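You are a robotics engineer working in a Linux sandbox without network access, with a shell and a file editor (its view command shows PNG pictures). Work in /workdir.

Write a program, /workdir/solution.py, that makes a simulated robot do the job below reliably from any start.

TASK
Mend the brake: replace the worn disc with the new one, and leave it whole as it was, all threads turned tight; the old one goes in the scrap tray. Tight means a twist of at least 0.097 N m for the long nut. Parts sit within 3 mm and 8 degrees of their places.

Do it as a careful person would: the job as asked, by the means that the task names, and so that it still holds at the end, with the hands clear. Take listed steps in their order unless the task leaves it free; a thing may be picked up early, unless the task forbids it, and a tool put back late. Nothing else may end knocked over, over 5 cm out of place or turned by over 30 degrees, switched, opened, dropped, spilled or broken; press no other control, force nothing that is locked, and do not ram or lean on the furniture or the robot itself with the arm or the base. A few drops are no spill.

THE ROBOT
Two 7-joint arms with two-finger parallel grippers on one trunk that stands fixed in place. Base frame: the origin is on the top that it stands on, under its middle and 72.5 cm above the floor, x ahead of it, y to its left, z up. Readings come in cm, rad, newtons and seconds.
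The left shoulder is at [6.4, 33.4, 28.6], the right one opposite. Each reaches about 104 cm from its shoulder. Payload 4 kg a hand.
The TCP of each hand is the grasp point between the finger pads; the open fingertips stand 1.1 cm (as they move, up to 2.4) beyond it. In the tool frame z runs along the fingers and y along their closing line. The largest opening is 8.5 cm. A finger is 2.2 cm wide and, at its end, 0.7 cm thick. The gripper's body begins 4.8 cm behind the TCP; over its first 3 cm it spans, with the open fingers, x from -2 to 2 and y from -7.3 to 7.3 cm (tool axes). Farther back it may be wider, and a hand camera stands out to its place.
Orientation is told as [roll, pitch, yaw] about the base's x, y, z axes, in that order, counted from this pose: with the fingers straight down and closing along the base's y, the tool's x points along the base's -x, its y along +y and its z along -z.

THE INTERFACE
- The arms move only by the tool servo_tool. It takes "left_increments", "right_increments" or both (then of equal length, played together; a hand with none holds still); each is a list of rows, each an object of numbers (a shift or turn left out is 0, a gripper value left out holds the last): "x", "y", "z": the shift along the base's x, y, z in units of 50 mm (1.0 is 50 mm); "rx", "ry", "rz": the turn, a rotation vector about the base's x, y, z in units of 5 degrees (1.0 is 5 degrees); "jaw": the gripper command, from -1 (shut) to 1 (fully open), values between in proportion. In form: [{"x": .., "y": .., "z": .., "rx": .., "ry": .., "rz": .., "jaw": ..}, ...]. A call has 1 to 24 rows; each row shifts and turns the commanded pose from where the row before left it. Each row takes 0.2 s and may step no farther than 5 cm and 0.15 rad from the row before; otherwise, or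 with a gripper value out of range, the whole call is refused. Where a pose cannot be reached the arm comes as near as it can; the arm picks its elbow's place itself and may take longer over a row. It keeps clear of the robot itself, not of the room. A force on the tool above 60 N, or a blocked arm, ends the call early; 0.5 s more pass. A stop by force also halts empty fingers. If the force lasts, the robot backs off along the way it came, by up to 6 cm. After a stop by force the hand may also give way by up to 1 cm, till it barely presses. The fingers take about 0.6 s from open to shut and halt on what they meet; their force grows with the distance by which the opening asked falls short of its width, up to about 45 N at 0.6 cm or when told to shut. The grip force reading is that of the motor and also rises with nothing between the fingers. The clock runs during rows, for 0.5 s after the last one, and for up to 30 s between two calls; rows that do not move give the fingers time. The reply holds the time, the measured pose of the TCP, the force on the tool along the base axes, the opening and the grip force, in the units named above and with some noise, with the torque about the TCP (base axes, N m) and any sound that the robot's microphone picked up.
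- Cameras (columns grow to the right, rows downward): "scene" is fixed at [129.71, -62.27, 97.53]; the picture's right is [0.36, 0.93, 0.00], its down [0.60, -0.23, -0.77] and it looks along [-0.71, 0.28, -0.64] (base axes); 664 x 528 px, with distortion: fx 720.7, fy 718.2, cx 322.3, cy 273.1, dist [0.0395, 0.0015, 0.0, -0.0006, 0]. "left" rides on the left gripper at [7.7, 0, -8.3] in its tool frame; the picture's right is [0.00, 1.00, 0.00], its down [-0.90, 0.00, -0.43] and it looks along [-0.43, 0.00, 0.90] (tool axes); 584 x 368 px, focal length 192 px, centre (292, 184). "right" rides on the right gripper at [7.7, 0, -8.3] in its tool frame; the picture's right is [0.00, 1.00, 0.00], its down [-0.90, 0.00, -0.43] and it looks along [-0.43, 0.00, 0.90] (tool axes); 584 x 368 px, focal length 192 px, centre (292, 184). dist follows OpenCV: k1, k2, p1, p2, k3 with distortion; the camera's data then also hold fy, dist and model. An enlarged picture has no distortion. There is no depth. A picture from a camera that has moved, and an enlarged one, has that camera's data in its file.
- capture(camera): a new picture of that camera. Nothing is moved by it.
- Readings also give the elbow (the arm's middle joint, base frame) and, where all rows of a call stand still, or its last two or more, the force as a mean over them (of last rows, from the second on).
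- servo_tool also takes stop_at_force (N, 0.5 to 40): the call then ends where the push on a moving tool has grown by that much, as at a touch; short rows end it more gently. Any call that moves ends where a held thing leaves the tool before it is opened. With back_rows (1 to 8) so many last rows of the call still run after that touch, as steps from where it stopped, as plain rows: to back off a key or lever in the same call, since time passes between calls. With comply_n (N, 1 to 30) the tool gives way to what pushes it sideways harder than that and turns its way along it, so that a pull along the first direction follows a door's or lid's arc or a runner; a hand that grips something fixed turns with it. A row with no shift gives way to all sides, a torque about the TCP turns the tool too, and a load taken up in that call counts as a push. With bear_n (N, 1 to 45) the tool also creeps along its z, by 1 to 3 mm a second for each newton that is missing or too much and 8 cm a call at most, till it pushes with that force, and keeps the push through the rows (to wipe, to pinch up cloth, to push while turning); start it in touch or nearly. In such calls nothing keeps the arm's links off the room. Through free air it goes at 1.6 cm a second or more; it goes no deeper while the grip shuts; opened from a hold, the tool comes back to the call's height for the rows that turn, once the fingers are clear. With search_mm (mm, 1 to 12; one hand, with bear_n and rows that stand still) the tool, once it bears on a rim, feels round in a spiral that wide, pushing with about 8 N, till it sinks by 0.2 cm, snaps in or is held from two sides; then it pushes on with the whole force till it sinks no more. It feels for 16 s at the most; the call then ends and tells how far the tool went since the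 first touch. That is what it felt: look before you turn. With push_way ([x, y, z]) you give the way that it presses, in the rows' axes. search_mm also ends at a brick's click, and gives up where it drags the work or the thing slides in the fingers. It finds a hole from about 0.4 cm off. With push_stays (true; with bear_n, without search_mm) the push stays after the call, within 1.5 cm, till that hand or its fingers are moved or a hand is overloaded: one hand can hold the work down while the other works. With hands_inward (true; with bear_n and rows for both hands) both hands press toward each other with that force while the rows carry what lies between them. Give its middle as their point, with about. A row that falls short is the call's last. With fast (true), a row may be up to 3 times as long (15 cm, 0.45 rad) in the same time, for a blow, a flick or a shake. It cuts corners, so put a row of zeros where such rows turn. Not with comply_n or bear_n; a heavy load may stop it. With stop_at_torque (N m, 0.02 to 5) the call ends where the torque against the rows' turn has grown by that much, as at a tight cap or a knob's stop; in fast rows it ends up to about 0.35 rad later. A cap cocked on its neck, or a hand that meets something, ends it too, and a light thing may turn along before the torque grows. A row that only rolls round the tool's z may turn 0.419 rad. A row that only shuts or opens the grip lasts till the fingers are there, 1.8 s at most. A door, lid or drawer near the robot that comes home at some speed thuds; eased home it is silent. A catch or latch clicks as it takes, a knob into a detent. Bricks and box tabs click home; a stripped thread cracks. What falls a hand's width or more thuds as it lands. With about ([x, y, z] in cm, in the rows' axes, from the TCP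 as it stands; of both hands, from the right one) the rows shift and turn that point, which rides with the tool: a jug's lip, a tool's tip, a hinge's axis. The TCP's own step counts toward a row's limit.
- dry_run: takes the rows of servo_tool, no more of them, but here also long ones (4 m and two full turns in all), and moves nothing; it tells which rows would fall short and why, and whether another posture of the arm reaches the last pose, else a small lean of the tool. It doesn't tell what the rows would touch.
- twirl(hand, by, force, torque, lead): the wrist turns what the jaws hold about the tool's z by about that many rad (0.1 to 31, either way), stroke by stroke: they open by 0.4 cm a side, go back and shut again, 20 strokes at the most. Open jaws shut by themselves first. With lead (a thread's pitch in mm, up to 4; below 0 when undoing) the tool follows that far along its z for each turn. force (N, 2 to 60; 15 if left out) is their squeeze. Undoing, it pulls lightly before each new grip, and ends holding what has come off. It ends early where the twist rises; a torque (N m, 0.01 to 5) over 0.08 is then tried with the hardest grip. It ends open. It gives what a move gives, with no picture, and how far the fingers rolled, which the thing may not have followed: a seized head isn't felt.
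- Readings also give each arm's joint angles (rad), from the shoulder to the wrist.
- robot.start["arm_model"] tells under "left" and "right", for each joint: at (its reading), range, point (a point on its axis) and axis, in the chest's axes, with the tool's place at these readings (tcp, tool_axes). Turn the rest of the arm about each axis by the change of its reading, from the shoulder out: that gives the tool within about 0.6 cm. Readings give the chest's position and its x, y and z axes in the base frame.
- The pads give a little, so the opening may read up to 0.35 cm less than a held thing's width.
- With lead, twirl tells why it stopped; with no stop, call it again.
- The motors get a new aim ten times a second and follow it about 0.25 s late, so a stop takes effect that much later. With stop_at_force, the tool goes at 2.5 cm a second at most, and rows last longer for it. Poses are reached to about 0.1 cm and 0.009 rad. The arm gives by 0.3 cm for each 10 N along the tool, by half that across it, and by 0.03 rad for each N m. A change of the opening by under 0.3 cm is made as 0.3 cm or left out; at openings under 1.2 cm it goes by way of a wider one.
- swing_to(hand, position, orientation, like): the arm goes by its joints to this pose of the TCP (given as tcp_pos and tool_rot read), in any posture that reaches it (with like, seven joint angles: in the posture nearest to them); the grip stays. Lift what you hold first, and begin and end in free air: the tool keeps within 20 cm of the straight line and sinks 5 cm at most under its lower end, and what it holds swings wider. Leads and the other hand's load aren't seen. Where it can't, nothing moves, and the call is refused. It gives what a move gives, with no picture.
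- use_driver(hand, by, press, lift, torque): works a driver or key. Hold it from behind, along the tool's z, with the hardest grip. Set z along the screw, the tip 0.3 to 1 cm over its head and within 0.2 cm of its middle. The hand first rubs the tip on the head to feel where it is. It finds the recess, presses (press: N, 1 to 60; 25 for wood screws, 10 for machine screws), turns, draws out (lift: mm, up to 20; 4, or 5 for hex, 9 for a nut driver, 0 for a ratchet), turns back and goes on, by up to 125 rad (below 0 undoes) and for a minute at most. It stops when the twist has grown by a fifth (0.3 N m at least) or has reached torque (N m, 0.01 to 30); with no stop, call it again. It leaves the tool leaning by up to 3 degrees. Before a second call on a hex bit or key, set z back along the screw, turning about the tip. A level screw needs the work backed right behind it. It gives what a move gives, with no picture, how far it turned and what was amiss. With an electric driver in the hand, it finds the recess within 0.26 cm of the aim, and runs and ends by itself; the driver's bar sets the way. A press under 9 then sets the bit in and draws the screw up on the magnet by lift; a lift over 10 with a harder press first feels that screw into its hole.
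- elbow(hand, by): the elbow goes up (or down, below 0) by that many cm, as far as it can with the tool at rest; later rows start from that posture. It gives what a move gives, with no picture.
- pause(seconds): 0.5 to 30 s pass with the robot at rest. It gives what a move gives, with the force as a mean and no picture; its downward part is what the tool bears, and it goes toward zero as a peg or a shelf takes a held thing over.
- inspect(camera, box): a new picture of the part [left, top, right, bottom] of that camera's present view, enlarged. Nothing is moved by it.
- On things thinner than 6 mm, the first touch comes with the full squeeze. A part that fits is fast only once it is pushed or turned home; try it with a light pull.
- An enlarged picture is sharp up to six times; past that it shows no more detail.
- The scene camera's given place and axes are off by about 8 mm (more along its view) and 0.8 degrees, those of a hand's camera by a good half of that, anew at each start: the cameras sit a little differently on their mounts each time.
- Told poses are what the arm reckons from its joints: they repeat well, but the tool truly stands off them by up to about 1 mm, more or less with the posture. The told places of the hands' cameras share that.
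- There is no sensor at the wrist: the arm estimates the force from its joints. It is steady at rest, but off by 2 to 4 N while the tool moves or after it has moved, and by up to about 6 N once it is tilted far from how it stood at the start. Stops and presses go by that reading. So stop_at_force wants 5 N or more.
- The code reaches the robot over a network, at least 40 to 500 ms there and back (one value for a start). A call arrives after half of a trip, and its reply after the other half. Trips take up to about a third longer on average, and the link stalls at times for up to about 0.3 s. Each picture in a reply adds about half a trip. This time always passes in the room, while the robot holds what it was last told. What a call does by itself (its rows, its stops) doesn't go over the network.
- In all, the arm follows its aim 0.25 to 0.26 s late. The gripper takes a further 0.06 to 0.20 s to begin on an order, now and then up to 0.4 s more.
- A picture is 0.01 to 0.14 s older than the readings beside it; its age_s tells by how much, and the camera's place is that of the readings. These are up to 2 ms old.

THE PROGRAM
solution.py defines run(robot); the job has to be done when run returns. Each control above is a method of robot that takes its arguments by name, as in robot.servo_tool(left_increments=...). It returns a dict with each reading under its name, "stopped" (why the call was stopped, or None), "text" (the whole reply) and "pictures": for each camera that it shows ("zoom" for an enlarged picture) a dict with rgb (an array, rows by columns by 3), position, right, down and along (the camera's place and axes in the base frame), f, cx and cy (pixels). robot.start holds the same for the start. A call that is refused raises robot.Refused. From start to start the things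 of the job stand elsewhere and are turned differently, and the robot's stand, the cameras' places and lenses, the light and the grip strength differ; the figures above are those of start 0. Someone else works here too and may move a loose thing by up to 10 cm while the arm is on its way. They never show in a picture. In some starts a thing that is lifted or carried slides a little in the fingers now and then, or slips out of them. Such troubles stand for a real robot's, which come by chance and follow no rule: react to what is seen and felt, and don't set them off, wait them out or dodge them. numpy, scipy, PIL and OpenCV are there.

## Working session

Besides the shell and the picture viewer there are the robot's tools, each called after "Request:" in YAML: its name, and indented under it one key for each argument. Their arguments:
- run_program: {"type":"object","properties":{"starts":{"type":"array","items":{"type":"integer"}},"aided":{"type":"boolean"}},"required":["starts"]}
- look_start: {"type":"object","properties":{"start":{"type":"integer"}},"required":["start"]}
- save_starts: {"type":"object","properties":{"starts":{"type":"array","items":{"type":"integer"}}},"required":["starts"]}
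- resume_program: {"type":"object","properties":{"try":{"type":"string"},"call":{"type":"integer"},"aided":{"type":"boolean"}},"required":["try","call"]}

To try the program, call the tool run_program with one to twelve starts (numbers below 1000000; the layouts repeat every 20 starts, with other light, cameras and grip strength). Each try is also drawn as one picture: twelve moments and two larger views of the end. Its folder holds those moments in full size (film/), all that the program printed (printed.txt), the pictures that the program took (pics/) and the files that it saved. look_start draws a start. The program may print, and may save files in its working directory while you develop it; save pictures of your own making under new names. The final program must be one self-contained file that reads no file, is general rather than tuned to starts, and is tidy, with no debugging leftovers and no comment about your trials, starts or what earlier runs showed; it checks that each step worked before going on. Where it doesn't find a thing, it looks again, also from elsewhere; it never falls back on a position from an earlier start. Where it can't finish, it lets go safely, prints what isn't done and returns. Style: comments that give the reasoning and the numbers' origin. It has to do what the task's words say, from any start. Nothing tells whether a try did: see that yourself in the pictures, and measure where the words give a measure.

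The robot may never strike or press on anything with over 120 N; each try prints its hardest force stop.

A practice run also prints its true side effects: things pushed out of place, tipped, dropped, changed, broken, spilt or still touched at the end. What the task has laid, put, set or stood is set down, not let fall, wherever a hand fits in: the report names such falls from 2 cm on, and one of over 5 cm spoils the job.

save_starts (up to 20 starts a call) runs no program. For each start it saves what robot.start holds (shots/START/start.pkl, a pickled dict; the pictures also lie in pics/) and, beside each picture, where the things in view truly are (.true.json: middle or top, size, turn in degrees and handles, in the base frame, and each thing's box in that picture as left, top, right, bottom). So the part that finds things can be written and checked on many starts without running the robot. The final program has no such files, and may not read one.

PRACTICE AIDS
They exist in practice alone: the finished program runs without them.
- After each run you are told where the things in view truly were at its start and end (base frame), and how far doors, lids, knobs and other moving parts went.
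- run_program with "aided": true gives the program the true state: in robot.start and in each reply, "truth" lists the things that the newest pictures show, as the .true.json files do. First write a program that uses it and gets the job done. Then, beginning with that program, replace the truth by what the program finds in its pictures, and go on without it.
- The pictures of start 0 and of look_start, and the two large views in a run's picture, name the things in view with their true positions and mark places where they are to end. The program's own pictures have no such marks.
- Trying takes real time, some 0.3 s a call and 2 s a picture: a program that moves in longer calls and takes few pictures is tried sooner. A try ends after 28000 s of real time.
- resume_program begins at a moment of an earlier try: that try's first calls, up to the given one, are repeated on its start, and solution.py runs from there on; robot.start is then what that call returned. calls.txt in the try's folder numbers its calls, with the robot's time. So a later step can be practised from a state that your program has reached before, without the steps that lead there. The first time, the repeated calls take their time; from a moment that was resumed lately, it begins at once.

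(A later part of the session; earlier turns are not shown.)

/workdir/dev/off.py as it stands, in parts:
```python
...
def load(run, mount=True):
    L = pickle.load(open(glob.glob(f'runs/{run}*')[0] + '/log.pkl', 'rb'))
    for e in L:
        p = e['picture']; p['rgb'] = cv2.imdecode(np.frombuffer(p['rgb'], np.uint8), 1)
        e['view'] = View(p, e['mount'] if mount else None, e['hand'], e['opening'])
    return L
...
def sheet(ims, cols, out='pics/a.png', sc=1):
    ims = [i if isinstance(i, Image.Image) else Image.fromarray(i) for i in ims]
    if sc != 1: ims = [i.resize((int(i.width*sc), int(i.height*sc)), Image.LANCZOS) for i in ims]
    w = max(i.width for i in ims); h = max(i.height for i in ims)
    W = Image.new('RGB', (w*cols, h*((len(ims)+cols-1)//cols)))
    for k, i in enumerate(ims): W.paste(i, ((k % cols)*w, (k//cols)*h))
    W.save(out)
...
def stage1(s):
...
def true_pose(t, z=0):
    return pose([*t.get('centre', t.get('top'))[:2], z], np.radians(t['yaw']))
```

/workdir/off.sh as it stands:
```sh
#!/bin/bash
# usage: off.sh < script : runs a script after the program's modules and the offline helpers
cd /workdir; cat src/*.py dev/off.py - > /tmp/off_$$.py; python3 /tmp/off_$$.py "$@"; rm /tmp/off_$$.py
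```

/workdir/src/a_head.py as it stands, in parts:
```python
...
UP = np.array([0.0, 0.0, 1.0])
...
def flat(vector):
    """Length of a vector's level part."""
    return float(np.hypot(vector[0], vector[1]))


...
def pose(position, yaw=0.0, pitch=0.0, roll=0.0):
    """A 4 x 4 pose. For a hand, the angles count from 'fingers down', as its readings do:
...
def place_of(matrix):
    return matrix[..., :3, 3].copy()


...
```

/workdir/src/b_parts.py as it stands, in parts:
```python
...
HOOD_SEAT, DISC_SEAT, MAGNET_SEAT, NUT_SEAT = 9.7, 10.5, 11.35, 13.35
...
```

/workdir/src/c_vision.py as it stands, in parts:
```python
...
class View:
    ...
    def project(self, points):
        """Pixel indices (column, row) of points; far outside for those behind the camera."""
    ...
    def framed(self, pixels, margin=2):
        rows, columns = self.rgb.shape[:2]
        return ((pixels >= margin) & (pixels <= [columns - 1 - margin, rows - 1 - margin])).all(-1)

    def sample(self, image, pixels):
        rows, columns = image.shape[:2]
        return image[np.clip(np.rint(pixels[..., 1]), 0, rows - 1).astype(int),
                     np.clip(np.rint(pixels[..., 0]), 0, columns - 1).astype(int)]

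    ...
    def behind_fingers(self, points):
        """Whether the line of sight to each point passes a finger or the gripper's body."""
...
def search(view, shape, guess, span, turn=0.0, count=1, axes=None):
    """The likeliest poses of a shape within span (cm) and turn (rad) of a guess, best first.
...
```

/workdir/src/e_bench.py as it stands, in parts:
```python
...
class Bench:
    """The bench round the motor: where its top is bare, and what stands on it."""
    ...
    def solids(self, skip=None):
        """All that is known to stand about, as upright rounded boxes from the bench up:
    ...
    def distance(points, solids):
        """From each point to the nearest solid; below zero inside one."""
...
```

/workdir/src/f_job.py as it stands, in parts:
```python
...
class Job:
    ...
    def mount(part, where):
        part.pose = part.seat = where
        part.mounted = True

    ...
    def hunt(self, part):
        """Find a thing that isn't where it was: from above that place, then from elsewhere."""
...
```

```bash
cd /workdir; for s in 1 6 7 12; do echo == $s; tail -n 9 runs/016_start$s/log.txt | cut -c1-420; done
```

```text
== 1
  #100 768s go<lift<take_off n10  p[55.03,-18.07,21.02] r[0.003,-0.002,-2.885] F[0.1,0.3,-6.0] o3.96 q[0.3,0.6,-0.0,1.4,0.0,1.2,-0.0]  
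   look 25 check_grasp [('magnet', (55.0, -17.0, 17.9), 0.0, 0)]
 check_grasp() -> None (0.10,0.01,0.91,[-0.04,0.06,-5.14]@[165.5,-0.8,0.3]) grasp [0.01,0.0,-5.07]@[165.1,-0.1,0.1]
 parking() -> [28.16,-4.98,0.0]@[30.0,0.0,0.0] 
  #102 771s travel<set_down<park n20  p[48.42,-12.28,22.78] r[0.007,0.003,-2.753] F[-0.1,-0.7,1.1] o0.0 q[0.4,0.5,-0.1,1.5,0.0,1.2,-0.1] stopped in row 7 (right hand): the held thing left the tool; the commanded pose is now the measured one 
 TROUBLE in set_down the magnet slipped out of the fingers
 TROUBLE in take_off the magnet slipped out of the fingers
  #103 773s go<rise n5  p[48.34,-12.32,30.01] r[0.007,0.003,-2.753] F[0.1,0.2,1.7] o0.0 q[0.4,0.4,-0.1,1.4,0.0,1.4,-0.1]  
cpu 11.692719834
== 6
  #78 698s go<lift<take_off n2  p[39.23,-20.51,19.23] r[0.0,0.011,1.213] F[-0.6,1.7,-0.6] o1.32 q[-0.5,0.9,-1.7,1.9,0.9,1.4,3.0]  
   look 20 check_grasp [('nut', (39.3, -20.6, 16.8), 70.0, 1)]
 check_grasp() -> None (0.23,0.01,0.95,[0.05,-0.09,-3.45]@[0.4,-0.2,0.6]) grasp [-0.0,-0.0,-3.25]@[0.0,0.0,0.0]
 parking() -> [49.17,-28.14,0.0]@[180.0,0.0,0.0] 
  #80 704s travel<set_down<park n24  p[46.04,-25.11,11.56] r[-0.003,0.005,-1.67] F[0.0,0.8,1.1] o0.0 q[-0.4,0.6,-0.8,1.9,0.6,0.9,0.7] stopped in row 24 (right hand): the held thing left the tool; the commanded pose is now the measured one ['heard: thud']
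 TROUBLE in set_down the long nut 3 slipped out of the fingers
 TROUBLE in take_off the long nut 3 slipped out of the fingers
  #81 706s go<rise n9  p[45.96,-25.09,30.01] r[-0.002,0.005,-1.668] F[-0.9,1.4,1.2] o0.0 q[-0.5,0.4,-1.0,1.6,0.3,1.4,0.9]  
cpu 8.103568478
== 7
 pick(hood) -> True 
  #242 1544s go<lift<take n5  p[63.09,-10.23,10.86] r[-0.002,-0.002,-2.62] F[-0.3,0.6,-3.0] o3.77 q[0.5,0.9,0.2,1.1,-0.2,1.2,0.3]  
   look 58 check_grasp [('hood', (63.1, -10.3, 5.8), 0.0, 0)]
 check_grasp() -> None (0.07,0.00,0.92,[-0.06,0.05,-9.41]@[150.1,0.0,-0.3]) grasp [-0.05,0.0,-9.36]@[150.1,-0.2,-0.0]
 best_target() -> [35.01,-17.93,9.7]@[-0.0,0.0,-0.0] 
  #244 1546s travel<put_on n24  p[63.1,-10.29,18.73] r[-0.002,0.0,-2.621] F[1.0,0.8,-0.3] o0.0 q[0.5,0.8,0.2,1.0,-0.2,1.3,0.3] stopped in row 4 (right hand): the held thing left the tool; the commanded pose is now the measured one 
 TROUBLE in put_on the hood slipped out of the fingers
  #245 1548s go<rise n6  p[63.04,-10.32,29.99] r[-0.002,-0.002,-2.621] F[0.5,0.1,-0.1] o0.0 q[0.5,0.8,0.2,0.7,-0.2,1.7,0.2]  
cpu 23.212346155
== 12
 pick(magnet) -> True 
  #161 882s go<lift<take n5  p[66.8,-27.23,6.45] r[0.002,-0.002,-2.871] F[-0.6,1.9,-5.8] o3.96 q[0.0,1.0,-0.2,1.2,0.2,1.0,0.1]  
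   look 42 check_grasp [('magnet', (66.8, -26.2, 3.3), 1.0, 0)]
 check_grasp() -> None (0.07,0.02,0.92,[-0.04,0.0,-5.11]@[165.7,-0.8,0.2]) grasp [0.02,0.0,-5.08]@[164.9,0.0,0.0]
 best_target() -> [45.02,-17.99,11.35]@[-0.1,0.0,-0.0] 
  #163 884s travel<put_on n16  p[64.59,-25.71,13.56] r[0.004,0.002,-2.871] F[-0.6,1.2,1.0] o0.0 q[0.0,0.8,-0.2,1.2,0.1,1.1,0.1] stopped in row 4 (right hand): the held thing left the tool; the commanded pose is now the measured one 
 TROUBLE in put_on the magnet slipped out of the fingers
  #164 886s go<rise n8  p[64.53,-25.73,30.02] r[0.002,0.0,-2.871] F[1.6,2.0,-0.2] o0.0 q[0.1,0.7,-0.2,0.8,0.1,1.6,0.1]  
cpu 16.709643876
```

```bash
cd /workdir; grep -h "check_grasp() " runs/016_start*/log.txt | wc -l; grep "check_grasp() " runs/016_start*/log.txt | python3 -c "
import sys,re
for l in sys.stdin:
    m=re.search(r'\((\d\.\d+),(\d\.\d+),(\d\.\d+),',l)
    d,a,s=map(float,m.groups())
    if d>0.17 or a>0.035 or s<0.7: print(l.strip()[9:200])
"
```

```text
176
start1/log.txt: check_grasp() -> None (2.50,0.32,0.95,[2.44,0.13,-9.1]@[164.2,17.7,-5.4]) grasp [2.44,0.13,-9.1]@[164.2,17.7,-5.4]
start1/log.txt: check_grasp() -> None (0.28,0.01,0.90,[0.06,-0.08,-3.51]@[0.3,0.1,0.3]) grasp [-0.0,-0.0,-3.25]@[0.0,0.0,0.0]
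start1/log.txt: check_grasp() -> None (0.37,0.01,0.81,[0.17,0.01,-3.57]@[0.5,0.6,-0.0]) grasp [0.17,0.01,-3.57]@[0.5,0.6,-0.0]
start1/log.txt: check_grasp() -> None (0.19,0.01,0.89,[0.03,-0.02,-3.45]@[0.8,0.2,0.2]) grasp [0.17,0.01,-3.57]@[0.5,0.6,-0.0]
start1/log.txt: check_grasp() -> None (0.27,0.00,0.87,[0.1,-0.04,-3.49]@[0.0,-0.2,0.0]) grasp [-0.0,-0.0,-3.25]@[0.0,0.0,0.0]
start1/log.txt: check_grasp() -> None (0.35,0.01,0.81,[0.15,0.02,-3.57]@[0.4,0.2,-0.3]) grasp [0.15,0.02,-3.57]@[0.4,0.2,-0.3]
start1/log.txt: check_grasp() -> None (0.19,0.02,0.92,[-0.09,-0.07,-3.4]@[0.5,-0.8,0.1]) grasp [-0.0,-0.0,-3.25]@[0.0,0.0,0.0]
start1/log.txt: check_grasp() -> None (0.34,0.04,0.87,[0.02,0.02,-3.59]@[0.0,2.0,-0.6]) grasp [0.02,0.02,-3.59]@[0.0,2.0,-0.6]
start10/log.txt: check_grasp() -> None (2.07,0.28,0.81,[-2.03,-0.03,-9.24]@[164.3,-15.1,4.8]) grasp [-2.03,-0.03,-9.24]@[164.3,-15.1,4.8]
start10/log.txt: check_grasp() -> None (0.13,0.04,0.91,[-0.08,-0.02,-3.35]@[1.0,-2.0,0.4]) grasp [-0.0,-0.0,-3.25]@[0.0,0.0,0.0]
start10/log.txt: check_grasp() -> None (0.28,0.01,0.93,[-0.1,0.02,-3.51]@[0.4,0.5,-0.3]) grasp [-0.0,-0.0,-3.25]@[0.0,0.0,0.0]
start10/log.txt: check_grasp() -> None (0.18,0.04,0.94,[-0.12,0.0,-3.12]@[0.7,-1.9,-0.2]) grasp [-0.0,-0.0,-3.25]@[0.0,0.0,0.0]
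start10/log.txt: check_grasp() -> None (0.18,0.03,0.90,[-0.12,0.06,-3.37]@[0.5,1.3,-0.6]) grasp [-0.0,-0.0,-3.25]@[0.0,0.0,0.0]
start11/log.txt: check_grasp() -> None (0.29,0.04,0.73,[-0.21,0.17,-9.6]@[-120.2,-0.2,-2.3]) grasp [-0.0,0.0,-9.5]@[-120.2,0.1,-0.3]
start11/log.txt: check_grasp() -> None (0.22,0.02,0.86,[-0.09,-0.07,-3.44]@[0.4,0.9,0.3]) grasp [-0.0,-0.0,-3.25]@[0.0,0.0,0.0]
start11/log.txt: check_grasp() -> None (0.24,0.02,0.79,[0.12,-0.04,-3.45]@[0.8,1.0,0.0]) grasp [-0.0,-0.0,-3.25]@[0.0,0.0,0.0]
start11/log.txt: check_grasp() -> None (0.47,0.03,0.86,[0.14,0.06,-3.69]@[0.4,1.7,-0.3]) grasp [0.14,0.06,-3.69]@[0.4,1.7,-0.3]
start12/log.txt: check_grasp() -> None (0.19,0.01,0.79,[0.03,-0.04,-3.44]@[0.6,0.6,0.1]) grasp [-0.0,-0.0,-3.25]@[0.0,0.0,0.0]
start15/log.txt: check_grasp() -> None (1.37,0.18,0.35,[-1.27,0.01,-10.02]@[-104.8,-2.6,-10.0]) grasp [0.0,0.0,-9.5]@[-105.0,-0.0,-0.1]
start15/log.txt: check_grasp() -> None (0.19,0.03,0.86,[-0.04,-0.04,-3.44]@[1.0,1.1,0.1]) grasp [-0.0,-0.0,-3.25]@[0.0,0.0,0.0]
start15/log.txt: check_grasp() -> None (0.27,0.02,0.86,[0.1,0.04,-3.5]@[-0.8,0.1,-0.4]) grasp [-0.0,-0.0,-3.25]@[0.0,0.0,0.0]
start2/log.txt: check_grasp() -> None (0.25,0.04,0.89,[-0.02,0.0,-3.0]@[0.4,-2.0,-0.1]) grasp [-0.0,-0.0,-3.25]@[0.0,0.0,0.0]
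start2/log.txt: check_grasp() -> None (0.18,0.03,0.93,[-0.1,0.01,-3.4]@[0.1,1.5,-0.8]) grasp [-0.0,-0.0,-3.25]@[0.0,0.0,0.0]
start3/log.txt: check_grasp() -> None (0.20,0.02,0.81,[0.16,-0.06,-3.36]@[0.1,1.3,0.2]) grasp [-0.0,-0.0,-3.25]@[0.0,0.0,0.0]
start4/log.txt: check_grasp() -> None (0.27,0.04,0.85,[-0.08,-0.02,-3.51]@[0.4,2.1,-0.3]) grasp [-0.0,-0.0,-3.25]@[0.0,0.0,0.0]
start4/log.txt: check_grasp() -> None (0.30,0.04,0.82,[0.04,0.01,-3.55]@[0.5,2.2,-0.4]) grasp [0.04,0.01,-3.55]@[0.5,2.2,-0.4]
start4/log.txt: check_grasp() -> None (0.10,0.04,0.95,[0.12,0.05,-3.29]@[90.1,0.1,-2.4]) grasp [0.03,0.0,-3.3]@[90.1,0.1,-0.1]
start4/log.txt: check_grasp() -> None (0.25,0.04,0.94,[-0.14,0.03,-3.04]@[-1.0,-1.9,-0.2]) grasp [-0.04,0.0,-3.27]@[-0.3,0.2,0.2]
start6/log.txt: check_grasp() -> None (0.23,0.01,0.95,[0.05,-0.09,-3.45]@[0.4,-0.2,0.6]) grasp [-0.0,-0.0,-3.25]@[0.0,0.0,0.0]
start7/log.txt: check_grasp() -> None (0.25,0.05,0.89,[-0.24,0.01,-3.18]@[-0.2,-2.7,0.0]) grasp [-0.0,-0.0,-3.25]@[0.0,0.0,0.0]
start7/log.txt: check_grasp() -> None (0.23,0.02,0.92,[-0.08,-0.03,-3.46]@[0.4,-0.9,0.3]) grasp [-0.0,-0.0,-3.25]@[0.0,0.0,0.0]
start7/log.txt: check_grasp() -> None (0.36,0.02,0.96,[-0.07,0.05,-3.6]@[-0.4,0.4,-0.8]) grasp [-0.07,0.05,-3.6]@[-0.4,0.4,-0.8]
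start7/log.txt: check_grasp() -> None (0.55,0.05,0.94,[-0.48,-0.05,-3.99]@[-92.6,-0.1,-8.5]) grasp [-0.48,-0.05,-3.99]@[-92.6,-0.1,-8.5]
start7/log.txt: check_grasp() -> None (0.18,0.02,0.96,[-0.01,0.06,-3.45]@[-89.2,-0.1,0.9]) grasp [-0.05,0.0,-3.28]@[-90.3,-0.1,0.3]
start7/log.txt: check_grasp() -> None (0.22,0.08,0.77,[0.17,0.03,-3.2]@[0.5,-4.3,-0.3]) grasp [0.17,0.03,-3.2]@[0.5,-4.3,-0.3]
start7/log.txt: check_grasp() -> None (0.28,0.03,0.85,[-0.11,0.02,-2.98]@[0.3,-1.7,-0.0]) grasp [-0.01,0.0,-3.24]@[-0.0,-0.0,-0.2]
start9/log.txt: check_grasp() -> None (0.32,0.02,0.92,[-0.09,-0.02,-2.95]@[-0.1,-1.2,0.3]) grasp [-0.09,-0.02,-2.95]@[-0.1,-1.2,0.3]
start9/log.txt: check_grasp() -> None (0.25,0.05,0.86,[0.0,0.04,-3.18]@[0.3,1.5,-0.4]) grasp [-0.09,-0.02,-2.95]@[-0.1,-1.2,0.3]
start9/log.txt: check_grasp() -> None (0.19,0.02,0.86,[0.09,-0.03,-3.42]@[0.8,0.3,0.4]) grasp [-0.0,-0.0,-3.25]@[0.0,0.0,0.0]
start9/log.txt: check_grasp() -> None (0.21,0.02,0.92,[-0.21,0.08,-5.19]@[165.6,-1.0,0.2]) grasp [-0.03,0.0,-5.11]@[165.2,-0.1,-0.1]
```

```bash
cd /workdir; grep -n "2.50,0.32" -B6 -A14 runs/016_start1/log.txt | cut -c1-300; echo; grep -n "2.07,0.28" -B4 -A12 runs/016_start10/log.txt | cut -c1-300; echo;  grep -n "1.37,0.18" -B4 -A8 runs/016_start15/log.txt | cut -c1-300; echo; grep -n "0.55,0.05" -B5 -A12 runs/016_start7/log.txt | cut -c1-300
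```

```text
31-  #20 53s go<lift<take_off n13  p[54.96,-18.12,25.45] r[-0.002,0.003,-2.881] F[0.7,-1.2,-2.4] o3.77 q[0.3,0.5,-0.0,1.3,0.0,1.3,-0.0]  ['heard: pop']
32-   look 7 check_grasp [('hood', (55.0, -18.1, 20.2), 0.0, 0)]
33- check_grasp() -> None (0.11,0.00,0.91,[-0.0,0.09,-9.54]@[165.1,0.1,-0.3]) grasp [-0.02,0.0,-9.49]@[165.1,0.1,-0.3]
34- parking() -> [73.16,-26.98,0.0]@[0.0,0.0,0.0] 
35-  #22 58s travel<set_down<park n16  p[73.05,-27.04,10.99] r[0.0,0.007,-2.885] F[-1.2,-0.2,0.1] o3.77 q[0.1,1.1,-0.0,0.8,0.0,1.3,0.2]  
36-   look 8 check_grasp [('hood', (72.1, -27.3, 6.0), 1.0, 18)]
37: check_grasp() -> None (2.50,0.32,0.95,[2.44,0.13,-9.1]@[164.2,17.7,-5.4]) grasp [2.44,0.13,-9.1]@[164.2,17.7,-5.4]
38-  #24 61s go<set_down<park n5  p[72.48,-27.14,10.18] r[-0.005,0.325,-2.884] F[2.0,1.1,-2.2] o3.77 q[0.0,0.8,-0.1,1.3,-0.0,0.7,0.2]  
39-  #25 63s lower<set_down<park n10 {'stop_at_force': 6.0} p[72.53,-27.11,9.4] r[-0.006,0.323,-2.883] F[0.4,-1.2,-0.7] o3.72 q[0.0,0.8,-0.1,1.3,-0.0,0.6,0.2] stopped in row 8 (right hand): the force on the tool changed by as much as was asked; the commanded pose now lies on the 
40-  #26 65s lower<set_down<park n6 {'stop_at_force': 6.0} p[72.55,-27.13,9.35] r[-0.012,0.325,-2.883] F[0.6,-1.5,-1.2] o3.72 q[0.0,0.8,-0.1,1.3,-0.0,0.6,0.2] stopped in row 5 (right hand): the force on the tool changed by as much as was asked; the commanded pose now lies on the 
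41-  #27 66s jaw<let_go<set_down n1  p[72.55,-27.13,9.37] r[-0.012,0.323,-2.883] F[0.0,-1.4,0.2] o5.45 q[0.0,0.8,-0.1,1.3,-0.0,0.7,0.2]  
42-  #28 69s go<let_go<set_down n6  p[72.53,-27.1,14.36] r[-0.012,0.323,-2.883] F[0.4,-1.5,-1.3] o5.47 q[0.0,0.8,-0.1,1.3,-0.0,0.8,0.2]  
43- set_down() -> True 
44-   look 9 sight [('hood', (73.2, -26.9, 4.3), 2.0, 0)]
45-     locate ([73.13,-27.03,0.0]@[0.0,0.0,0.0],0.92)
46- take_off(hood) -> None 
47-  #30 72s travel<uncover<find_clamp n12  p[55.16,-17.97,21.53] r[0.002,0.003,-2.848] F[-0.8,0.2,1.8] o8.52 q[0.3,0.6,-0.0,1.4,0.0,1.2,-0.0]  
48-   look 10 uncover [('magnet', (55.0, -17.0, 13.3), 0.0, 0), ('nut', (55.0, -13.0, 14.4), 0.0, 0), ('nut', (50.7, -20.5, 14.4), 0.0, 0), ('nut', (59.3, -20.5, 14.4), 0.0, 0), ('disc', (55.0, -18.0, 11.6), 0.0, 0)]
49-     locate ([55.09,-18.08,11.35]@[-0.1,0.0,0.0],0.70)
50-     locate ([55.09,-13.11,13.35]@[1.8,0.0,0.0],0.91)
51-     locate ([50.77,-20.54,13.35]@[-0.2,0.0,0.0],0.80)

32- check_grasp() -> None (0.09,0.00,0.88,[0.07,0.07,-9.5]@[165.0,0.2,-0.2]) grasp [0.02,0.0,-9.49]@[165.0,0.0,-0.1]
33- parking() -> [36.91,-25.11,0.0]@[0.0,0.0,0.0] 
34-  #21 49s travel<set_down<park n16  p[36.92,-25.13,10.94] r[-0.002,0.0,-2.88] F[-0.7,1.3,-1.4] o3.73 q[0.2,0.4,-0.0,2.2,0.0,0.6,-0.0]  
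35-   look 8 check_grasp [('hood', (37.6, -24.9, 5.9), 2.0, 16)]
36: check_grasp() -> None (2.07,0.28,0.81,[-2.03,-0.03,-9.24]@[164.3,-15.1,4.8]) grasp [-2.03,-0.03,-9.24]@[164.3,-15.1,4.8]
37-  #23 51s go<set_down<park n5  p[37.45,-24.83,10.19] r[0.013,-0.278,-2.882] F[1.2,0.6,0.2] o3.73 q[0.2,0.5,-0.0,1.9,0.0,0.9,-0.0]  
38-  #24 53s lower<set_down<park n10 {'stop_at_force': 6.0} p[37.47,-24.92,9.39] r[0.013,-0.276,-2.882] F[0.6,0.1,-0.4] o3.73 q[0.2,0.6,-0.0,1.9,0.0,0.9,-0.0] stopped in row 8 (right hand): the force on the tool changed by as much as was asked; the commanded pose now lies on the 
39-  #25 55s lower<set_down<park n6 {'stop_at_force': 6.0} p[37.44,-24.92,9.36] r[0.013,-0.276,-2.882] F[0.4,1.2,1.2] o3.73 q[0.2,0.6,-0.0,1.9,0.0,0.9,-0.0] stopped in row 4 (right hand): the force on the tool changed by as much as was asked; the commanded pose now lies on the 
40-  #26 56s jaw<let_go<set_down n1  p[37.44,-24.92,9.36] r[0.013,-0.276,-2.882] F[0.8,0.7,1.0] o5.36 q[0.2,0.6,-0.0,1.9,0.0,0.9,-0.0]  
41-  #27 58s go<let_go<set_down n6  p[37.44,-24.89,14.37] r[0.014,-0.274,-2.881] F[0.1,-0.8,0.1] o5.36 q[0.2,0.5,-0.0,1.9,0.0,1.1,-0.0]  
42- set_down() -> True 
43-   look 9 sight [('hood', (36.8, -25.1, 4.3), 3.0, 0)]
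44-     locate ([36.94,-25.13,0.0]@[0.0,0.0,0.0],0.90)
45- take_off(hood) -> None 
46-  #29 61s travel<uncover<find_clamp n12  p[54.88,-18.08,21.52] r[0.0,0.005,-2.844] F[0.3,0.8,1.9] o8.51 q[0.3,0.6,-0.0,1.4,0.0,1.2,-0.0]  
47-   look 10 uncover [('magnet', (55.0, -17.0, 13.3), 0.0, 0), ('nut', (55.0, -13.0, 14.4), 0.0, 0), ('nut', (50.7, -20.5, 14.4), 0.0, 0), ('nut', (59.3, -20.5, 14.4), 0.0, 0), ('disc', (55.0, -18.0, 11.6), 0.0, 0)]
48-     locate ([55.15,-17.97,11.35]@[0.2,0.0,0.0],0.74)

34- check_grasp() -> None (0.07,0.00,0.91,[0.05,0.05,-9.48]@[-105.0,0.0,-0.0]) grasp [0.0,0.0,-9.5]@[-105.0,-0.0,-0.1]
35- parking() -> [25.04,1.16,-0.0]@[30.0,0.0,0.0] 
36-  #23 56s travel<set_down<park n17  p[25.04,1.11,10.98] r[0.002,-0.002,2.354] F[-0.9,-1.5,-0.9] o3.82 q[1.1,0.4,0.1,2.0,-0.1,0.7,-0.1]  
37-   look 8 check_grasp [('hood', (25.2, 0.6, 5.9), 120.0, 9)]
38: check_grasp() -> None (1.37,0.18,0.35,[-1.27,0.01,-10.02]@[-104.8,-2.6,-10.0]) grasp [0.0,0.0,-9.5]@[-105.0,-0.0,-0.1]
39-  #25 58s go<set_down<park n1  p[25.09,1.08,10.32] r[0.0,-0.002,2.354] F[-0.3,-0.8,0.6] o3.82 q[1.1,0.5,0.1,2.0,-0.1,0.6,-0.1]  
40-  #26 60s lower<set_down<park n10 {'stop_at_force': 6.0} p[25.06,1.05,9.54] r[-0.003,-0.003,2.352] F[-0.4,-1.9,-1.9] o3.74 q[1.1,0.5,0.1,2.1,-0.1,0.6,-0.1] stopped in row 8 (left hand): the force on the tool changed by as much as was asked; the commanded pose now lies on the  
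41-  #27 62s lower<set_down<park n6 {'stop_at_force': 6.0} p[25.04,1.13,9.44] r[0.004,0.0,2.361] F[0.9,-0.5,-2.6] o3.71 q[1.1,0.5,0.1,2.1,-0.1,0.6,-0.1] stopped in row 5 (left hand): the force on the tool changed by as much as was asked; the commanded pose now lies on the  
42-  #28 64s lower<set_down<park n6 {'stop_at_force': 6.0} p[25.02,1.11,9.4] r[0.0,0.0,2.36] F[0.9,-0.8,-2.4] o3.71 q[1.1,0.5,0.1,2.1,-0.1,0.6,-0.1] stopped in row 5 (left hand): the force on the tool changed by as much as was asked; the commanded pose now lies on the  
43-  #29 65s jaw<let_go<set_down n1  p[25.02,1.1,9.42] r[0.0,0.0,2.36] F[0.4,-0.7,-0.8] o5.34 q[1.1,0.5,0.1,2.1,-0.1,0.6,-0.1]  
44-  #30 67s go<let_go<set_down n6  p[25.09,1.15,14.42] r[0.0,0.0,2.36] F[-0.1,0.2,-3.5] o5.34 q[1.1,0.4,0.1,2.0,-0.1,0.8,-0.2]  
45- set_down() -> True 
46-   look 9 sight [('hood', (25.0, 1.1, 4.3), 123.0, 0)]

207- check_grasp() -> None (0.09,0.01,0.97,[-0.42,0.01,-3.4]@[-90.2,-0.1,-9.4]) grasp [-0.5,0.0,-3.44]@[-89.9,-0.1,-9.9]
208- parking() -> [63.0,2.83,0.0]@[180.0,0.0,0.0] 
209-  #134 818s travel<set_down<park n24  p[60.36,-4.64,14.97] r[0.0,-0.175,-1.992] F[1.5,-0.3,-0.5] o3.36 q[0.3,1.0,-0.6,0.8,0.6,1.6,0.4]  
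210-  #135 820s travel<set_down<park n9  p[63.04,2.91,5.03] r[0.003,-0.175,-1.576] F[1.2,0.6,-1.7] o3.36 q[0.5,1.3,-0.6,0.5,0.7,1.5,0.8]  
211-   look 35 check_grasp [('new', (63.0, 2.7, 2.1), 112.0, 1), ('sleeve', (80.4, 36.9, 2.9), -33.0, 0), ('tray', (88.0, 33.0, 2.3), 0.0, 0), ('sleeve', (88.0, 36.9, 2.9), 133.0, 0)]
212: check_grasp() -> None (0.55,0.05,0.94,[-0.48,-0.05,-3.99]@[-92.6,-0.1,-8.5]) grasp [-0.48,-0.05,-3.99]@[-92.6,-0.1,-8.5]
213-  #137 822s go<set_down<park n1  p[63.07,2.99,4.85] r[-0.002,-0.142,-1.527] F[1.1,-0.8,-1.7] o3.36 q[0.5,1.3,-0.6,0.6,0.7,1.5,0.8]  
214-  #138 825s lower<set_down<park n10 {'stop_at_force': 6.0} p[63.03,3.0,3.91] r[0.001,-0.145,-1.529] F[0.7,-0.1,-0.2] o3.36 q[0.5,1.3,-0.6,0.6,0.7,1.5,0.8] stopped in row 9 (right hand): the force on the tool changed by as much as was asked; the commanded pose now lies on the 
215-  #139 827s lower<set_down<park n5 {'stop_at_force': 6.0} p[63.16,3.02,3.91] r[-0.002,-0.145,-1.527] F[0.7,-1.0,1.3] o3.36 q[0.5,1.3,-0.6,0.6,0.7,1.5,0.8] stopped in row 4 (right hand): the force on the tool changed by as much as was asked; the commanded pose now lies on the 
216-  #140 829s lower<set_down<park n6 {'stop_at_force': 6.0} p[63.09,2.99,3.97] r[-0.005,-0.147,-1.527] F[0.0,0.2,0.0] o3.36 q[0.5,1.3,-0.6,0.6,0.7,1.5,0.8] stopped in row 5 (right hand): the force on the tool changed by as much as was asked; the commanded pose now lies on the 
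217-  #141 830s jaw<let_go<set_down n1  p[63.09,2.99,3.96] r[-0.01,-0.152,-1.527] F[0.6,-0.6,-0.2] o5.0 q[0.5,1.3,-0.6,0.6,0.7,1.5,0.8]  
218-  #142 832s go<let_go<set_down n6  p[63.06,3.02,9.02] r[-0.01,-0.152,-1.527] F[1.9,-0.2,-1.2] o5.0 q[0.5,1.2,-0.6,0.5,0.7,1.6,0.8]  
219- set_down() -> True 
220-   look 36 sight [('new', (63.1, 2.8, 1.1), 115.0, 0)]
221-     locate ([63.1,2.87,0.0]@[176.7,0.0,0.0],0.87)
222- best_grip(new disc) -> [0.0,0.0,3.3]@[90.0,0.0,0.0] 
223-  #144 834s travel<pick<take n3  p[63.07,2.85,8.29] r[0.0,0.004,-1.63] F[1.4,1.1,-0.2] o5.0 q[0.4,1.2,-0.7,0.8,0.6,1.4,0.7]  
224-   look 37 sight 
```

```bash
cd /workdir; cat >> dev/off.py <<'E'
class FakeRobot:
    def __init__(self, s): self.start = pickle.load(open(f'shots/{s}/start.pkl', 'rb'))
def scene(s):
    """A Job as it stands after the survey, rebuilt from the first stage's logs."""
    L, hood, T = stage1(s)
    job = Job(FakeRobot(s)); place = place_of(hood)
    job.arm = arm = sorted(job.arms, key=lambda arm: abs(flat(place - arm.shoulder) - 42))[0]
    over = [e['view'] for e in L if e['point'] is None][:2]
    job.mount(job.hood, pose(place + UP * HOOD_SEAT))
    job.new.pose = true_pose(T['new disc']); job.tray.pose = true_pose(T['scrap tray'])
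    job.bench = Bench(hood, over, job.things, [a.shoulder for a in job.arms])
    return job, over, T
def map_image(job, over, extra=(), k=1):
    b = job.bench
    img = np.zeros(b.points.shape, np.float32); n = np.zeros(b.points.shape[:2] + (1,), np.float32)
    for v in over:
        px = v.project(b.points); ok = (v.framed(px) & ~v.behind_fingers(b.points))[..., None]
        img += v.sample(v.rgb, px) * ok; n += ok
    img = img / np.maximum(n, 1)
    img[b.to_unknown == 0] = img[b.to_unknown == 0] * 0.6 + [100, 0, 0]
    img[b.to_edge == 0] = img[b.to_edge == 0] * 0.6 + [0, 0, 100]
    reach = np.linalg.norm((b.points - job.arm.shoulder)[..., :2], axis=2)
    for r in (30, 68): img[abs(reach - r) < 0.15] = (0, 255, 255)
    img[abs(b.distance(b.points - UP * 50, b.solids() + b.stand)) < 0.15] = (255, 255, 0)
    for p, r in extra: img[abs(np.linalg.norm((b.points - p)[..., :2], axis=2) - r) < 0.2] = (255, 0, 255)
    return img.clip(0, 255).astype(np.uint8)[::-1, ::-1][40:-40, 40:-40]
E
./off.sh <<'E'
ims = []
for s in (2, 11, 15, 17, 7, 12):
    job, over, T = scene(s)
    im = Image.fromarray(map_image(job, over)); ImageDraw.Draw(im).text((3, 3), str(s), fill=(255, 255, 0)); ims.append(im)
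sheet(ims, 3)
E
```

```text
(no output)
```

View /workdir/pics/a.png

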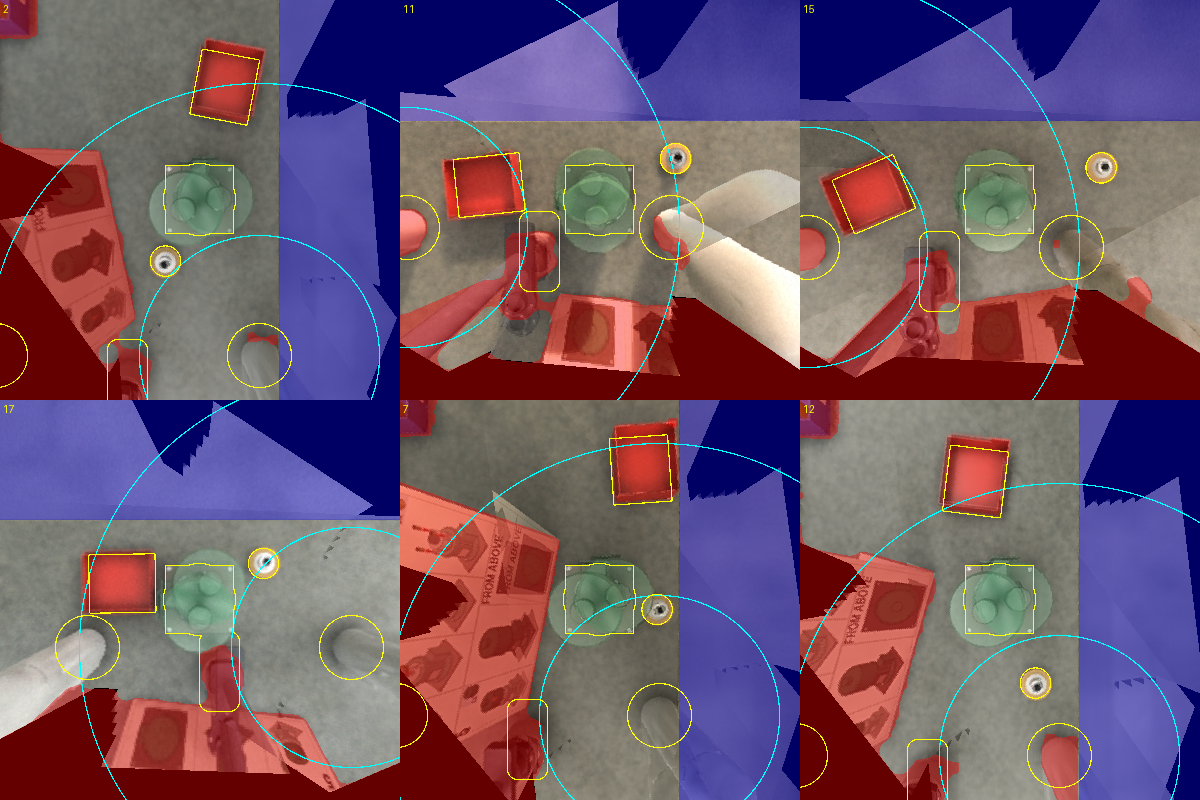

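```bash
cd /workdir; grep -c "hunt(" runs/016_start*/log.txt; sed -n '/take_off(magnet)/,$p' runs/016_start9/log.txt | cut -c1-260 | head -48
```

```text
runs/016_start1/log.txt:0
runs/016_start10/log.txt:0
runs/016_start11/log.txt:0
runs/016_start12/log.txt:0
runs/016_start15/log.txt:0
runs/016_start17/log.txt:0
runs/016_start2/log.txt:0
runs/016_start3/log.txt:1
runs/016_start4/log.txt:1
runs/016_start6/log.txt:0
runs/016_start7/log.txt:0
runs/016_start9/log.txt:4
 take_off(magnet) -> None 
  #103 741s travel<uncover<scrap n14  p[54.9,-18.22,21.5] r[-0.005,0.0,-2.845] F[-0.5,1.1,-1.3] o8.5 q[0.2,0.6,-0.1,1.4,0.0,1.2,-0.0]  
   look 27 uncover 
     locate ([55.06,-18.02,10.5]@[-1.2,0.0,0.0],0.85)
 best_grip(worn disc) -> [-0.16,-0.09,3.5]@[-150.0,15.0,0.0] 
  #105 743s travel<pick<take n6  p[54.95,-18.17,18.96] r[-0.005,0.258,-2.641] F[-1.0,0.5,0.6] o5.0 q[0.1,0.4,-0.2,1.7,0.0,0.7,0.2]  
   look 28 sight 
     locate ([55.05,-18.03,10.5]@[0.0,0.0,0.0],0.95)
  #107 744s go<pick<take n1  p[54.96,-18.12,16.96] r[-0.005,0.258,-2.618] F[-0.9,0.0,-1.1] o5.0 q[0.1,0.5,-0.2,1.8,0.0,0.7,0.2]  
  #108 746s lower<pick<take n8 {'stop_at_force': 6.0} p[54.95,-18.14,13.95] r[-0.005,0.258,-2.62] F[0.5,1.1,-1.0] o5.0 q[0.1,0.5,-0.2,1.8,0.0,0.6,0.2]  
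  #109 748s jaw<pick<take n1  p[54.93,-18.15,13.94] r[-0.005,0.258,-2.62] F[0.1,1.2,-0.5] o3.39 q[0.1,0.5,-0.2,1.8,0.0,0.6,0.2]  
 pick(worn disc) -> True 
  #110 751s go<lift<take n12  p[54.91,-18.15,19.46] r[-0.005,0.258,-2.618] F[0.2,-0.6,-2.5] o3.39 q[0.1,0.4,-0.2,1.7,0.0,0.7,0.2]  
   look 29 check_grasp [('disc', (55.0, -18.1, 17.1), 0.0, 0)]
 check_grasp() -> None (0.09,0.01,0.89,[0.7,0.07,-3.31]@[149.5,12.8,-7.9]) grasp [0.72,0.0,-3.37]@[149.3,12.6,-7.7]
 best_target() -> [81.17,-21.55,0.4]@[-21.9,0.0,0.0] 
  #112 756s travel<scrap n16  p[81.03,-21.69,11.73] r[-0.007,0.256,-2.998] F[-1.2,0.8,-1.9] o3.39 q[0.1,1.1,-0.0,0.7,-0.0,1.1,-0.0]  
   look 30 sight [('disc', (81.2, -21.7, 9.4), -22.0, 0)]
     locate ([83.04,-20.39,0.0]@[38.1,0.0,0.0],0.49)
  #114 760s travel<hunt<scrap n12  p[63.19,-23.56,23.9] r[-0.003,-0.005,-2.976] F[0.4,0.4,-3.6] o3.39 q[0.2,0.7,-0.0,1.1,0.0,1.4,-0.0]  
   look 31 hunt [('disc', (62.7, -23.7, 21.6), -21.0, 15)]
 spot(scrap tray) -> True [82.79,-21.76,0.0]@[127.9,0.0,0.0]
 hunt(scrap tray) -> None [82.79,-21.76,0.0]@[127.9,0.0,0.0]
 best_target() -> [81.84,-22.49,0.4]@[-7.1,0.0,0.0] 
  #116 764s travel<scrap n12  p[81.74,-22.66,11.73] r[-0.009,0.255,-2.747] F[-1.3,1.9,-1.0] o3.39 q[0.1,1.1,-0.1,0.6,0.0,1.2,0.3]  
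   look 32 sight [('disc', (81.8, -22.6, 9.4), -7.0, 0)]
     locate ([83.1,-20.39,0.0]@[-142.0,0.0,0.0],0.41)
  #118 768s travel<hunt<scrap n12  p[63.38,-24.65,24.0] r[-0.003,-0.002,-2.99] F[-0.5,-1.1,-2.8] o3.39 q[0.1,0.7,-0.0,1.1,0.0,1.4,0.0]  
   look 33 hunt [('disc', (62.9, -24.7, 21.7), -22.0, 15)]
 spot(scrap tray) -> True [82.55,-21.93,-0.0]@[128.1,0.0,0.0]
 hunt(scrap tray) -> None [82.55,-21.93,-0.0]@[128.1,0.0,0.0]
 best_target() -> [81.61,-22.67,0.4]@[-6.9,0.0,0.0] 
  #120 773s travel<scrap n12  p[81.51,-22.83,11.79] r[-0.007,0.255,-2.737] F[-0.9,-0.3,0.3] o3.39 q[0.1,1.1,-0.1,0.6,0.0,1.2,0.3]  
   look 34 sight [('disc', (81.6, -22.8, 9.4), -7.0, 0)]
     locate ([83.15,-20.32,0.0]@[-142.1,0.0,0.0],0.51)
  #122 777s travel<hunt<scrap n12  p[63.41,-24.83,24.01] r[0.0,-0.002,-2.995] F[0.2,0.1,-2.0] o3.39 q[0.1,0.7,-0.0,1.1,0.0,1.4,0.0]  
   look 35 hunt [('disc', (62.9, -24.9, 21.6), -23.0, 15)]
 spot(scrap tray) -> True [82.57,-21.95,0.0]@[128.1,0.0,0.0]
 hunt(scrap tray) -> None [82.57,-21.95,0.0]@[128.1,0.0,0.0]
 best_target() -> [81.62,-22.69,0.4]@[-6.9,0.0,0.0] 
  #124 781s travel<scrap n12  p[81.51,-22.8,11.76] r[-0.009,0.26,-2.74] F[-1.2,0.0,-2.4] o3.39 q[0.1,1.1,-0.1,0.6,0.0,1.1,0.3]  
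   look 36 sight [('disc', (81.6, -22.7, 9.4), -7.0, 0)]
     locate ([83.13,-20.36,0.0]@[37.9,0.0,0.0],0.50)
  #126 785s travel<hunt<scrap n12  p[63.41,-24.82,24.0] r[0.0,-0.001,-2.992] F[-1.1,1.3,-0.8] o3.39 q[0.1,0.7,-0.0,1.1,0.0,1.4,0.0]  
   look 37 hunt [('disc', (62.9, -24.9, 21.6), -22.0, 15)]
 spot(scrap tray) -> True [82.56,-21.96,0.0]@[128.2,0.0,0.0]
 hunt(scrap tray) -> None [82.56,-21.96,0.0]@[128.2,0.0,0.0]
 TROUBLE in scrap the worn disc is not in the tray
```

```bash
cd /workdir; for s in 3 4 10; do grep -n "pick(hood)" -A22 runs/016_start$s/log.txt | tail -n 14 | grep "put_on n\|lower" | cut -c1-130,240-420; done; grep -h "search_mm" runs/016*/log.txt | cut -c1-400; grep -h "twirl<tighten" runs/016*/log.txt | grep -v "^$" | sed 's/.*p\[/p[/' | cut -c1-24,95-220 | head -40
```

```text
396-  #259 1545s travel<put_on n17  p[45.07,-18.01,26.49] r[-0.002,-0.002,-2.876] F[1.6,0.5,-1.4] o3.76 q[0.6,0.3,0.3,1.6,-0.1,1.2
399-  #261 1546s go<put_on n1  p[45.1,-17.95,25.16] r[-0.002,-0.002,-2.874] F[1.4,-0.7,-0.8] o3.76 q[0.6,0.3,0.3,1.7,-0.1,1.2,0.0]
400-  #262 1552s lower<put_on n23 {'stop_at_force': 6.0} p[45.11,-17.97,19.38] r[-0.002,0.0,-2.874] F[2.5,-0.9,3.3] o3.76 q[0.6,0.
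401-  #263 1555s put_on n12 {'bear_n': 35} p[45.19,-17.98,18.85] r[-0.002,0.009,-2.883] F[-3.7,-2.7,32.7] o3.76 q[0.6,0.4,0.3,1.8,
402-  #264 1556s jaw<let_go<put_on n1  p[45.18,-17.98,18.84] r[0.0,0.007,-2.885] F[3.5,0.0,-1.1] o5.36 q[0.6,0.4,0.3,1.8,-0.1,1.0,
403-  #265 1558s go<let_go<put_on n6  p[45.09,-17.97,22.07] r[-0.005,0.005,-2.878] F[3.4,0.0,-1.0] o5.36 q[0.6,0.3,0.3,1.7,-0.1,1.
404-  #266 1560s go<let_go<put_on n2  p[45.2,-18.0,23.83] r[0.0,0.002,-2.885] F[2.0,0.1,-0.6] o5.36 q[0.6,0.3,0.3,1.7,-0.1,1.1,0.0
381-  #252 1483s go<put_on n1  p[45.01,-17.91,25.06] r[0.003,-0.007,-2.615] F[1.5,-1.2,-1.2] o3.76 q[0.5,0.3,0.2,1.7,-0.1,1.2,0.2]
382-  #253 1488s lower<put_on n23 {'stop_at_force': 6.0} p[45.02,-17.95,19.28] r[0.005,-0.009,-2.615] F[0.7,0.0,-1.9] o3.76 q[0.5,ed; the commanded pose now lies on th 
383-  #254 1489s lower<put_on n2 {'stop_at_force': 6.0} p[45.0,-17.98,19.28] r[0.005,0.002,-2.614] F[1.5,0.1,-2.0] o3.76 q[0.5,0.4the commanded pose now lies on the 
384-  #255 1492s put_on n12 {'bear_n': 35} p[45.09,-17.95,18.86] r[0.004,0.01,-2.606] F[-7.9,-5.2,33.3] o3.76 q[0.5,0.4,0.2,1.8,-0
385-  #256 1494s jaw<let_go<put_on n1  p[45.09,-17.96,18.85] r[0.004,0.009,-2.606] F[0.0,-0.3,0.5] o5.36 q[0.5,0.4,0.2,1.8,-0.1,1.
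386-  #257 1496s go<let_go<put_on n6  p[45.0,-17.91,22.12] r[0.005,-0.002,-2.615] F[0.7,0.2,0.2] o5.36 q[0.5,0.3,0.2,1.7,-0.1,1.1,
387-  #258 1497s go<let_go<put_on n2  p[45.05,-17.95,23.85] r[0.002,0.009,-2.606] F[0.9,-0.4,0.6] o5.36 q[0.5,0.3,0.2,1.7,-0.1,1.1
337-  #223 1428s go<put_on n1  p[55.13,-18.0,25.1] r[-0.005,0.007,-2.876] F[0.0,0.3,-1.5] o3.73 q[0.2,0.5,-0.1,1.3,0.0,1.3,-0.1]  
338-  #224 1434s lower<put_on n23 {'stop_at_force': 6.0} p[55.15,-17.96,19.38] r[-0.005,0.009,-2.876] F[-0.5,0.3,-0.5] o3.73 q[0.2sked; the commanded pose now lies on th 
339-  #225 1435s lower<put_on n2 {'stop_at_force': 6.0} p[55.13,-17.94,19.38] r[-0.001,0.009,-2.876] F[-0.6,1.2,-0.9] o3.73 q[0.2,ed; the commanded pose now lies on the 
340-  #226 1438s put_on n12 {'bear_n': 35} p[55.23,-17.91,18.85] r[-0.002,0.011,-2.88] F[-10.1,-1.0,32.6] o3.73 q[0.2,0.6,-0.1,1.5
341-  #227 1440s jaw<let_go<put_on n1  p[55.23,-17.91,18.84] r[-0.002,0.009,-2.88] F[-0.8,1.9,1.7] o5.47 q[0.2,0.6,-0.1,1.4,0.0,1.
342-  #228 1441s go<let_go<put_on n6  p[55.14,-17.98,21.88] r[-0.002,0.004,-2.875] F[-0.9,1.6,0.9] o5.41 q[0.2,0.6,-0.1,1.4,0.0,1.
343-  #229 1442s go<let_go<put_on n2  p[55.23,-17.85,23.84] r[-0.002,0.004,-2.875] F[-0.6,1.3,-0.1] o5.41 q[0.2,0.5,-0.1,1.4,0.0,1
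  #174 893s put_on n2 {'bear_n': 10,'search_mm': 4} p[35.17,-17.86,16.47] r[0.004,-0.012,-2.568] F[1.4,-0.2,-6.0] o3.92 q[-0.0,0.3,-0.6,2.1,0.3,0.8,-0.2] stopped in row 2 (right hand): it sank and bears again, or is held from two sides; the commanded pose is now the measure ['the right tool went since the first touch: [0.05, 0.06, -2.07]']
p[55.05,-12.97,17.07] r[-3.0]  ['fingers rolled: 15.533', 'strokes: 6']
p[55.07,-12.98,16.65] r[]  ['fingers rolled: 15.708', 'strokes: 6']
p[55.02,-12.97,16.47] r[.7] the twist at the wrist rose to the torque asked for ['fingers rolled: 6.51', 'strokes: 5']
p[50.65,-20.46,16.96] r[,-3.1]  ['fingers rolled: 16.057', 'strokes: 6']
p[50.65,-20.5,16.76] r[01]  ['fingers rolled: 15.708', 'strokes: 6']
p[50.7,-20.49,16.69] r[0.2] the twist at the wrist rose to the torque asked for ['fingers rolled: 5.62', 'strokes: 4']
p[59.4,-20.47,17.03] r[-3.0]  ['fingers rolled: 15.708', 'strokes: 6']
p[59.37,-20.47,16.76] r[-3.0]  ['fingers rolled: 15.708', 'strokes: 6']
p[59.35,-20.49,16.59] r[.5] the twist at the wrist rose to the torque asked for ['fingers rolled: 6.51', 'strokes: 5']
p[44.98,-13.02,16.95] r[3.1]  ['fingers rolled: 15.882', 'strokes: 6']
p[44.98,-13.02,16.69] r[,-3.1]  ['fingers rolled: 15.708', 'strokes: 6']
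p[44.98,-13.0,16.56] r[-.7] the twist at the wrist rose to the torque asked for ['fingers rolled: 6.51', 'strokes: 5']
p[40.7,-20.52,16.96] r[01]  ['fingers rolled: 16.232', 'strokes: 6']
p[40.69,-20.52,16.6] r[0-3.1]  ['fingers rolled: 15.708', 'strokes: 6']
p[40.69,-20.5,16.45] r[-2.3] the twist at the wrist rose to the torque asked for ['fingers rolled: 5.742', 'strokes: 4']
p[49.3,-20.5,16.88] r[0..1]  ['fingers rolled: 16.057', 'strokes: 6']
p[49.34,-20.52,16.69] r[-3.1]  ['fingers rolled: 15.708', 'strokes: 6']
p[49.27,-20.56,16.54] r[-2.2] the twist at the wrist rose to the torque asked for ['fingers rolled: 5.603', 'strokes: 4']
p[45.02,-13.02,16.9] r[03.1]  ['fingers rolled: 15.882', 'strokes: 6']
p[45.01,-13.04,16.67] r[-3.1]  ['fingers rolled: 15.708', 'strokes: 6']
p[45.0,-13.03,16.47] r[-0.6] the twist at the wrist rose to the torque asked for ['fingers rolled: 6.301', 'strokes: 5']
p[40.7,-20.59,17.1] r[0.1]  ['fingers rolled: 16.232', 'strokes: 6']
p[40.7,-20.54,16.79] r[01]  ['fingers rolled: 15.708', 'strokes: 6']
p[40.65,-20.53,16.65] r[2.2] the twist at the wrist rose to the torque asked for ['fingers rolled: 5.62', 'strokes: 4']
p[49.33,-20.57,16.97] r[]  ['fingers rolled: 16.057', 'strokes: 6']
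p[49.35,-20.56,16.61] r[-3.1]  ['fingers rolled: 15.708', 'strokes: 6']
p[49.32,-20.53,16.49] r[2] the twist at the wrist rose to the torque asked for ['fingers rolled: 5.62', 'strokes: 4']
p[35.03,-13.03,17.06] r[3,-3.1]  ['fingers rolled: 15.01', 'strokes: 6']
p[35.08,-13.0,16.65] r[-3.1]  ['fingers rolled: 15.708', 'strokes: 6']
p[34.99,-12.94,16.53] r[0.6] the twist at the wrist rose to the torque asked for ['fingers rolled: 6.964', 'strokes: 5']
p[30.64,-20.51,17.02] r[-2.9]  ['fingers rolled: 16.406', 'strokes: 6']
p[30.6,-20.53,16.86] r[0-2.9]  ['fingers rolled: 15.708', 'strokes: 6']
p[30.51,-20.42,16.8] r[-8] the twist at the wrist rose to the torque asked for ['fingers rolled: 9.652', 'strokes: 6']
p[39.37,-20.53,16.86] r[-3.1]  ['fingers rolled: 16.232', 'strokes: 6']
p[39.45,-20.46,16.62] r[2,-3.1]  ['fingers rolled: 15.708', 'strokes: 6']
p[39.37,-20.48,16.48] r[.2] the twist at the wrist rose to the torque asked for ['fingers rolled: 5.62', 'strokes: 4']
```

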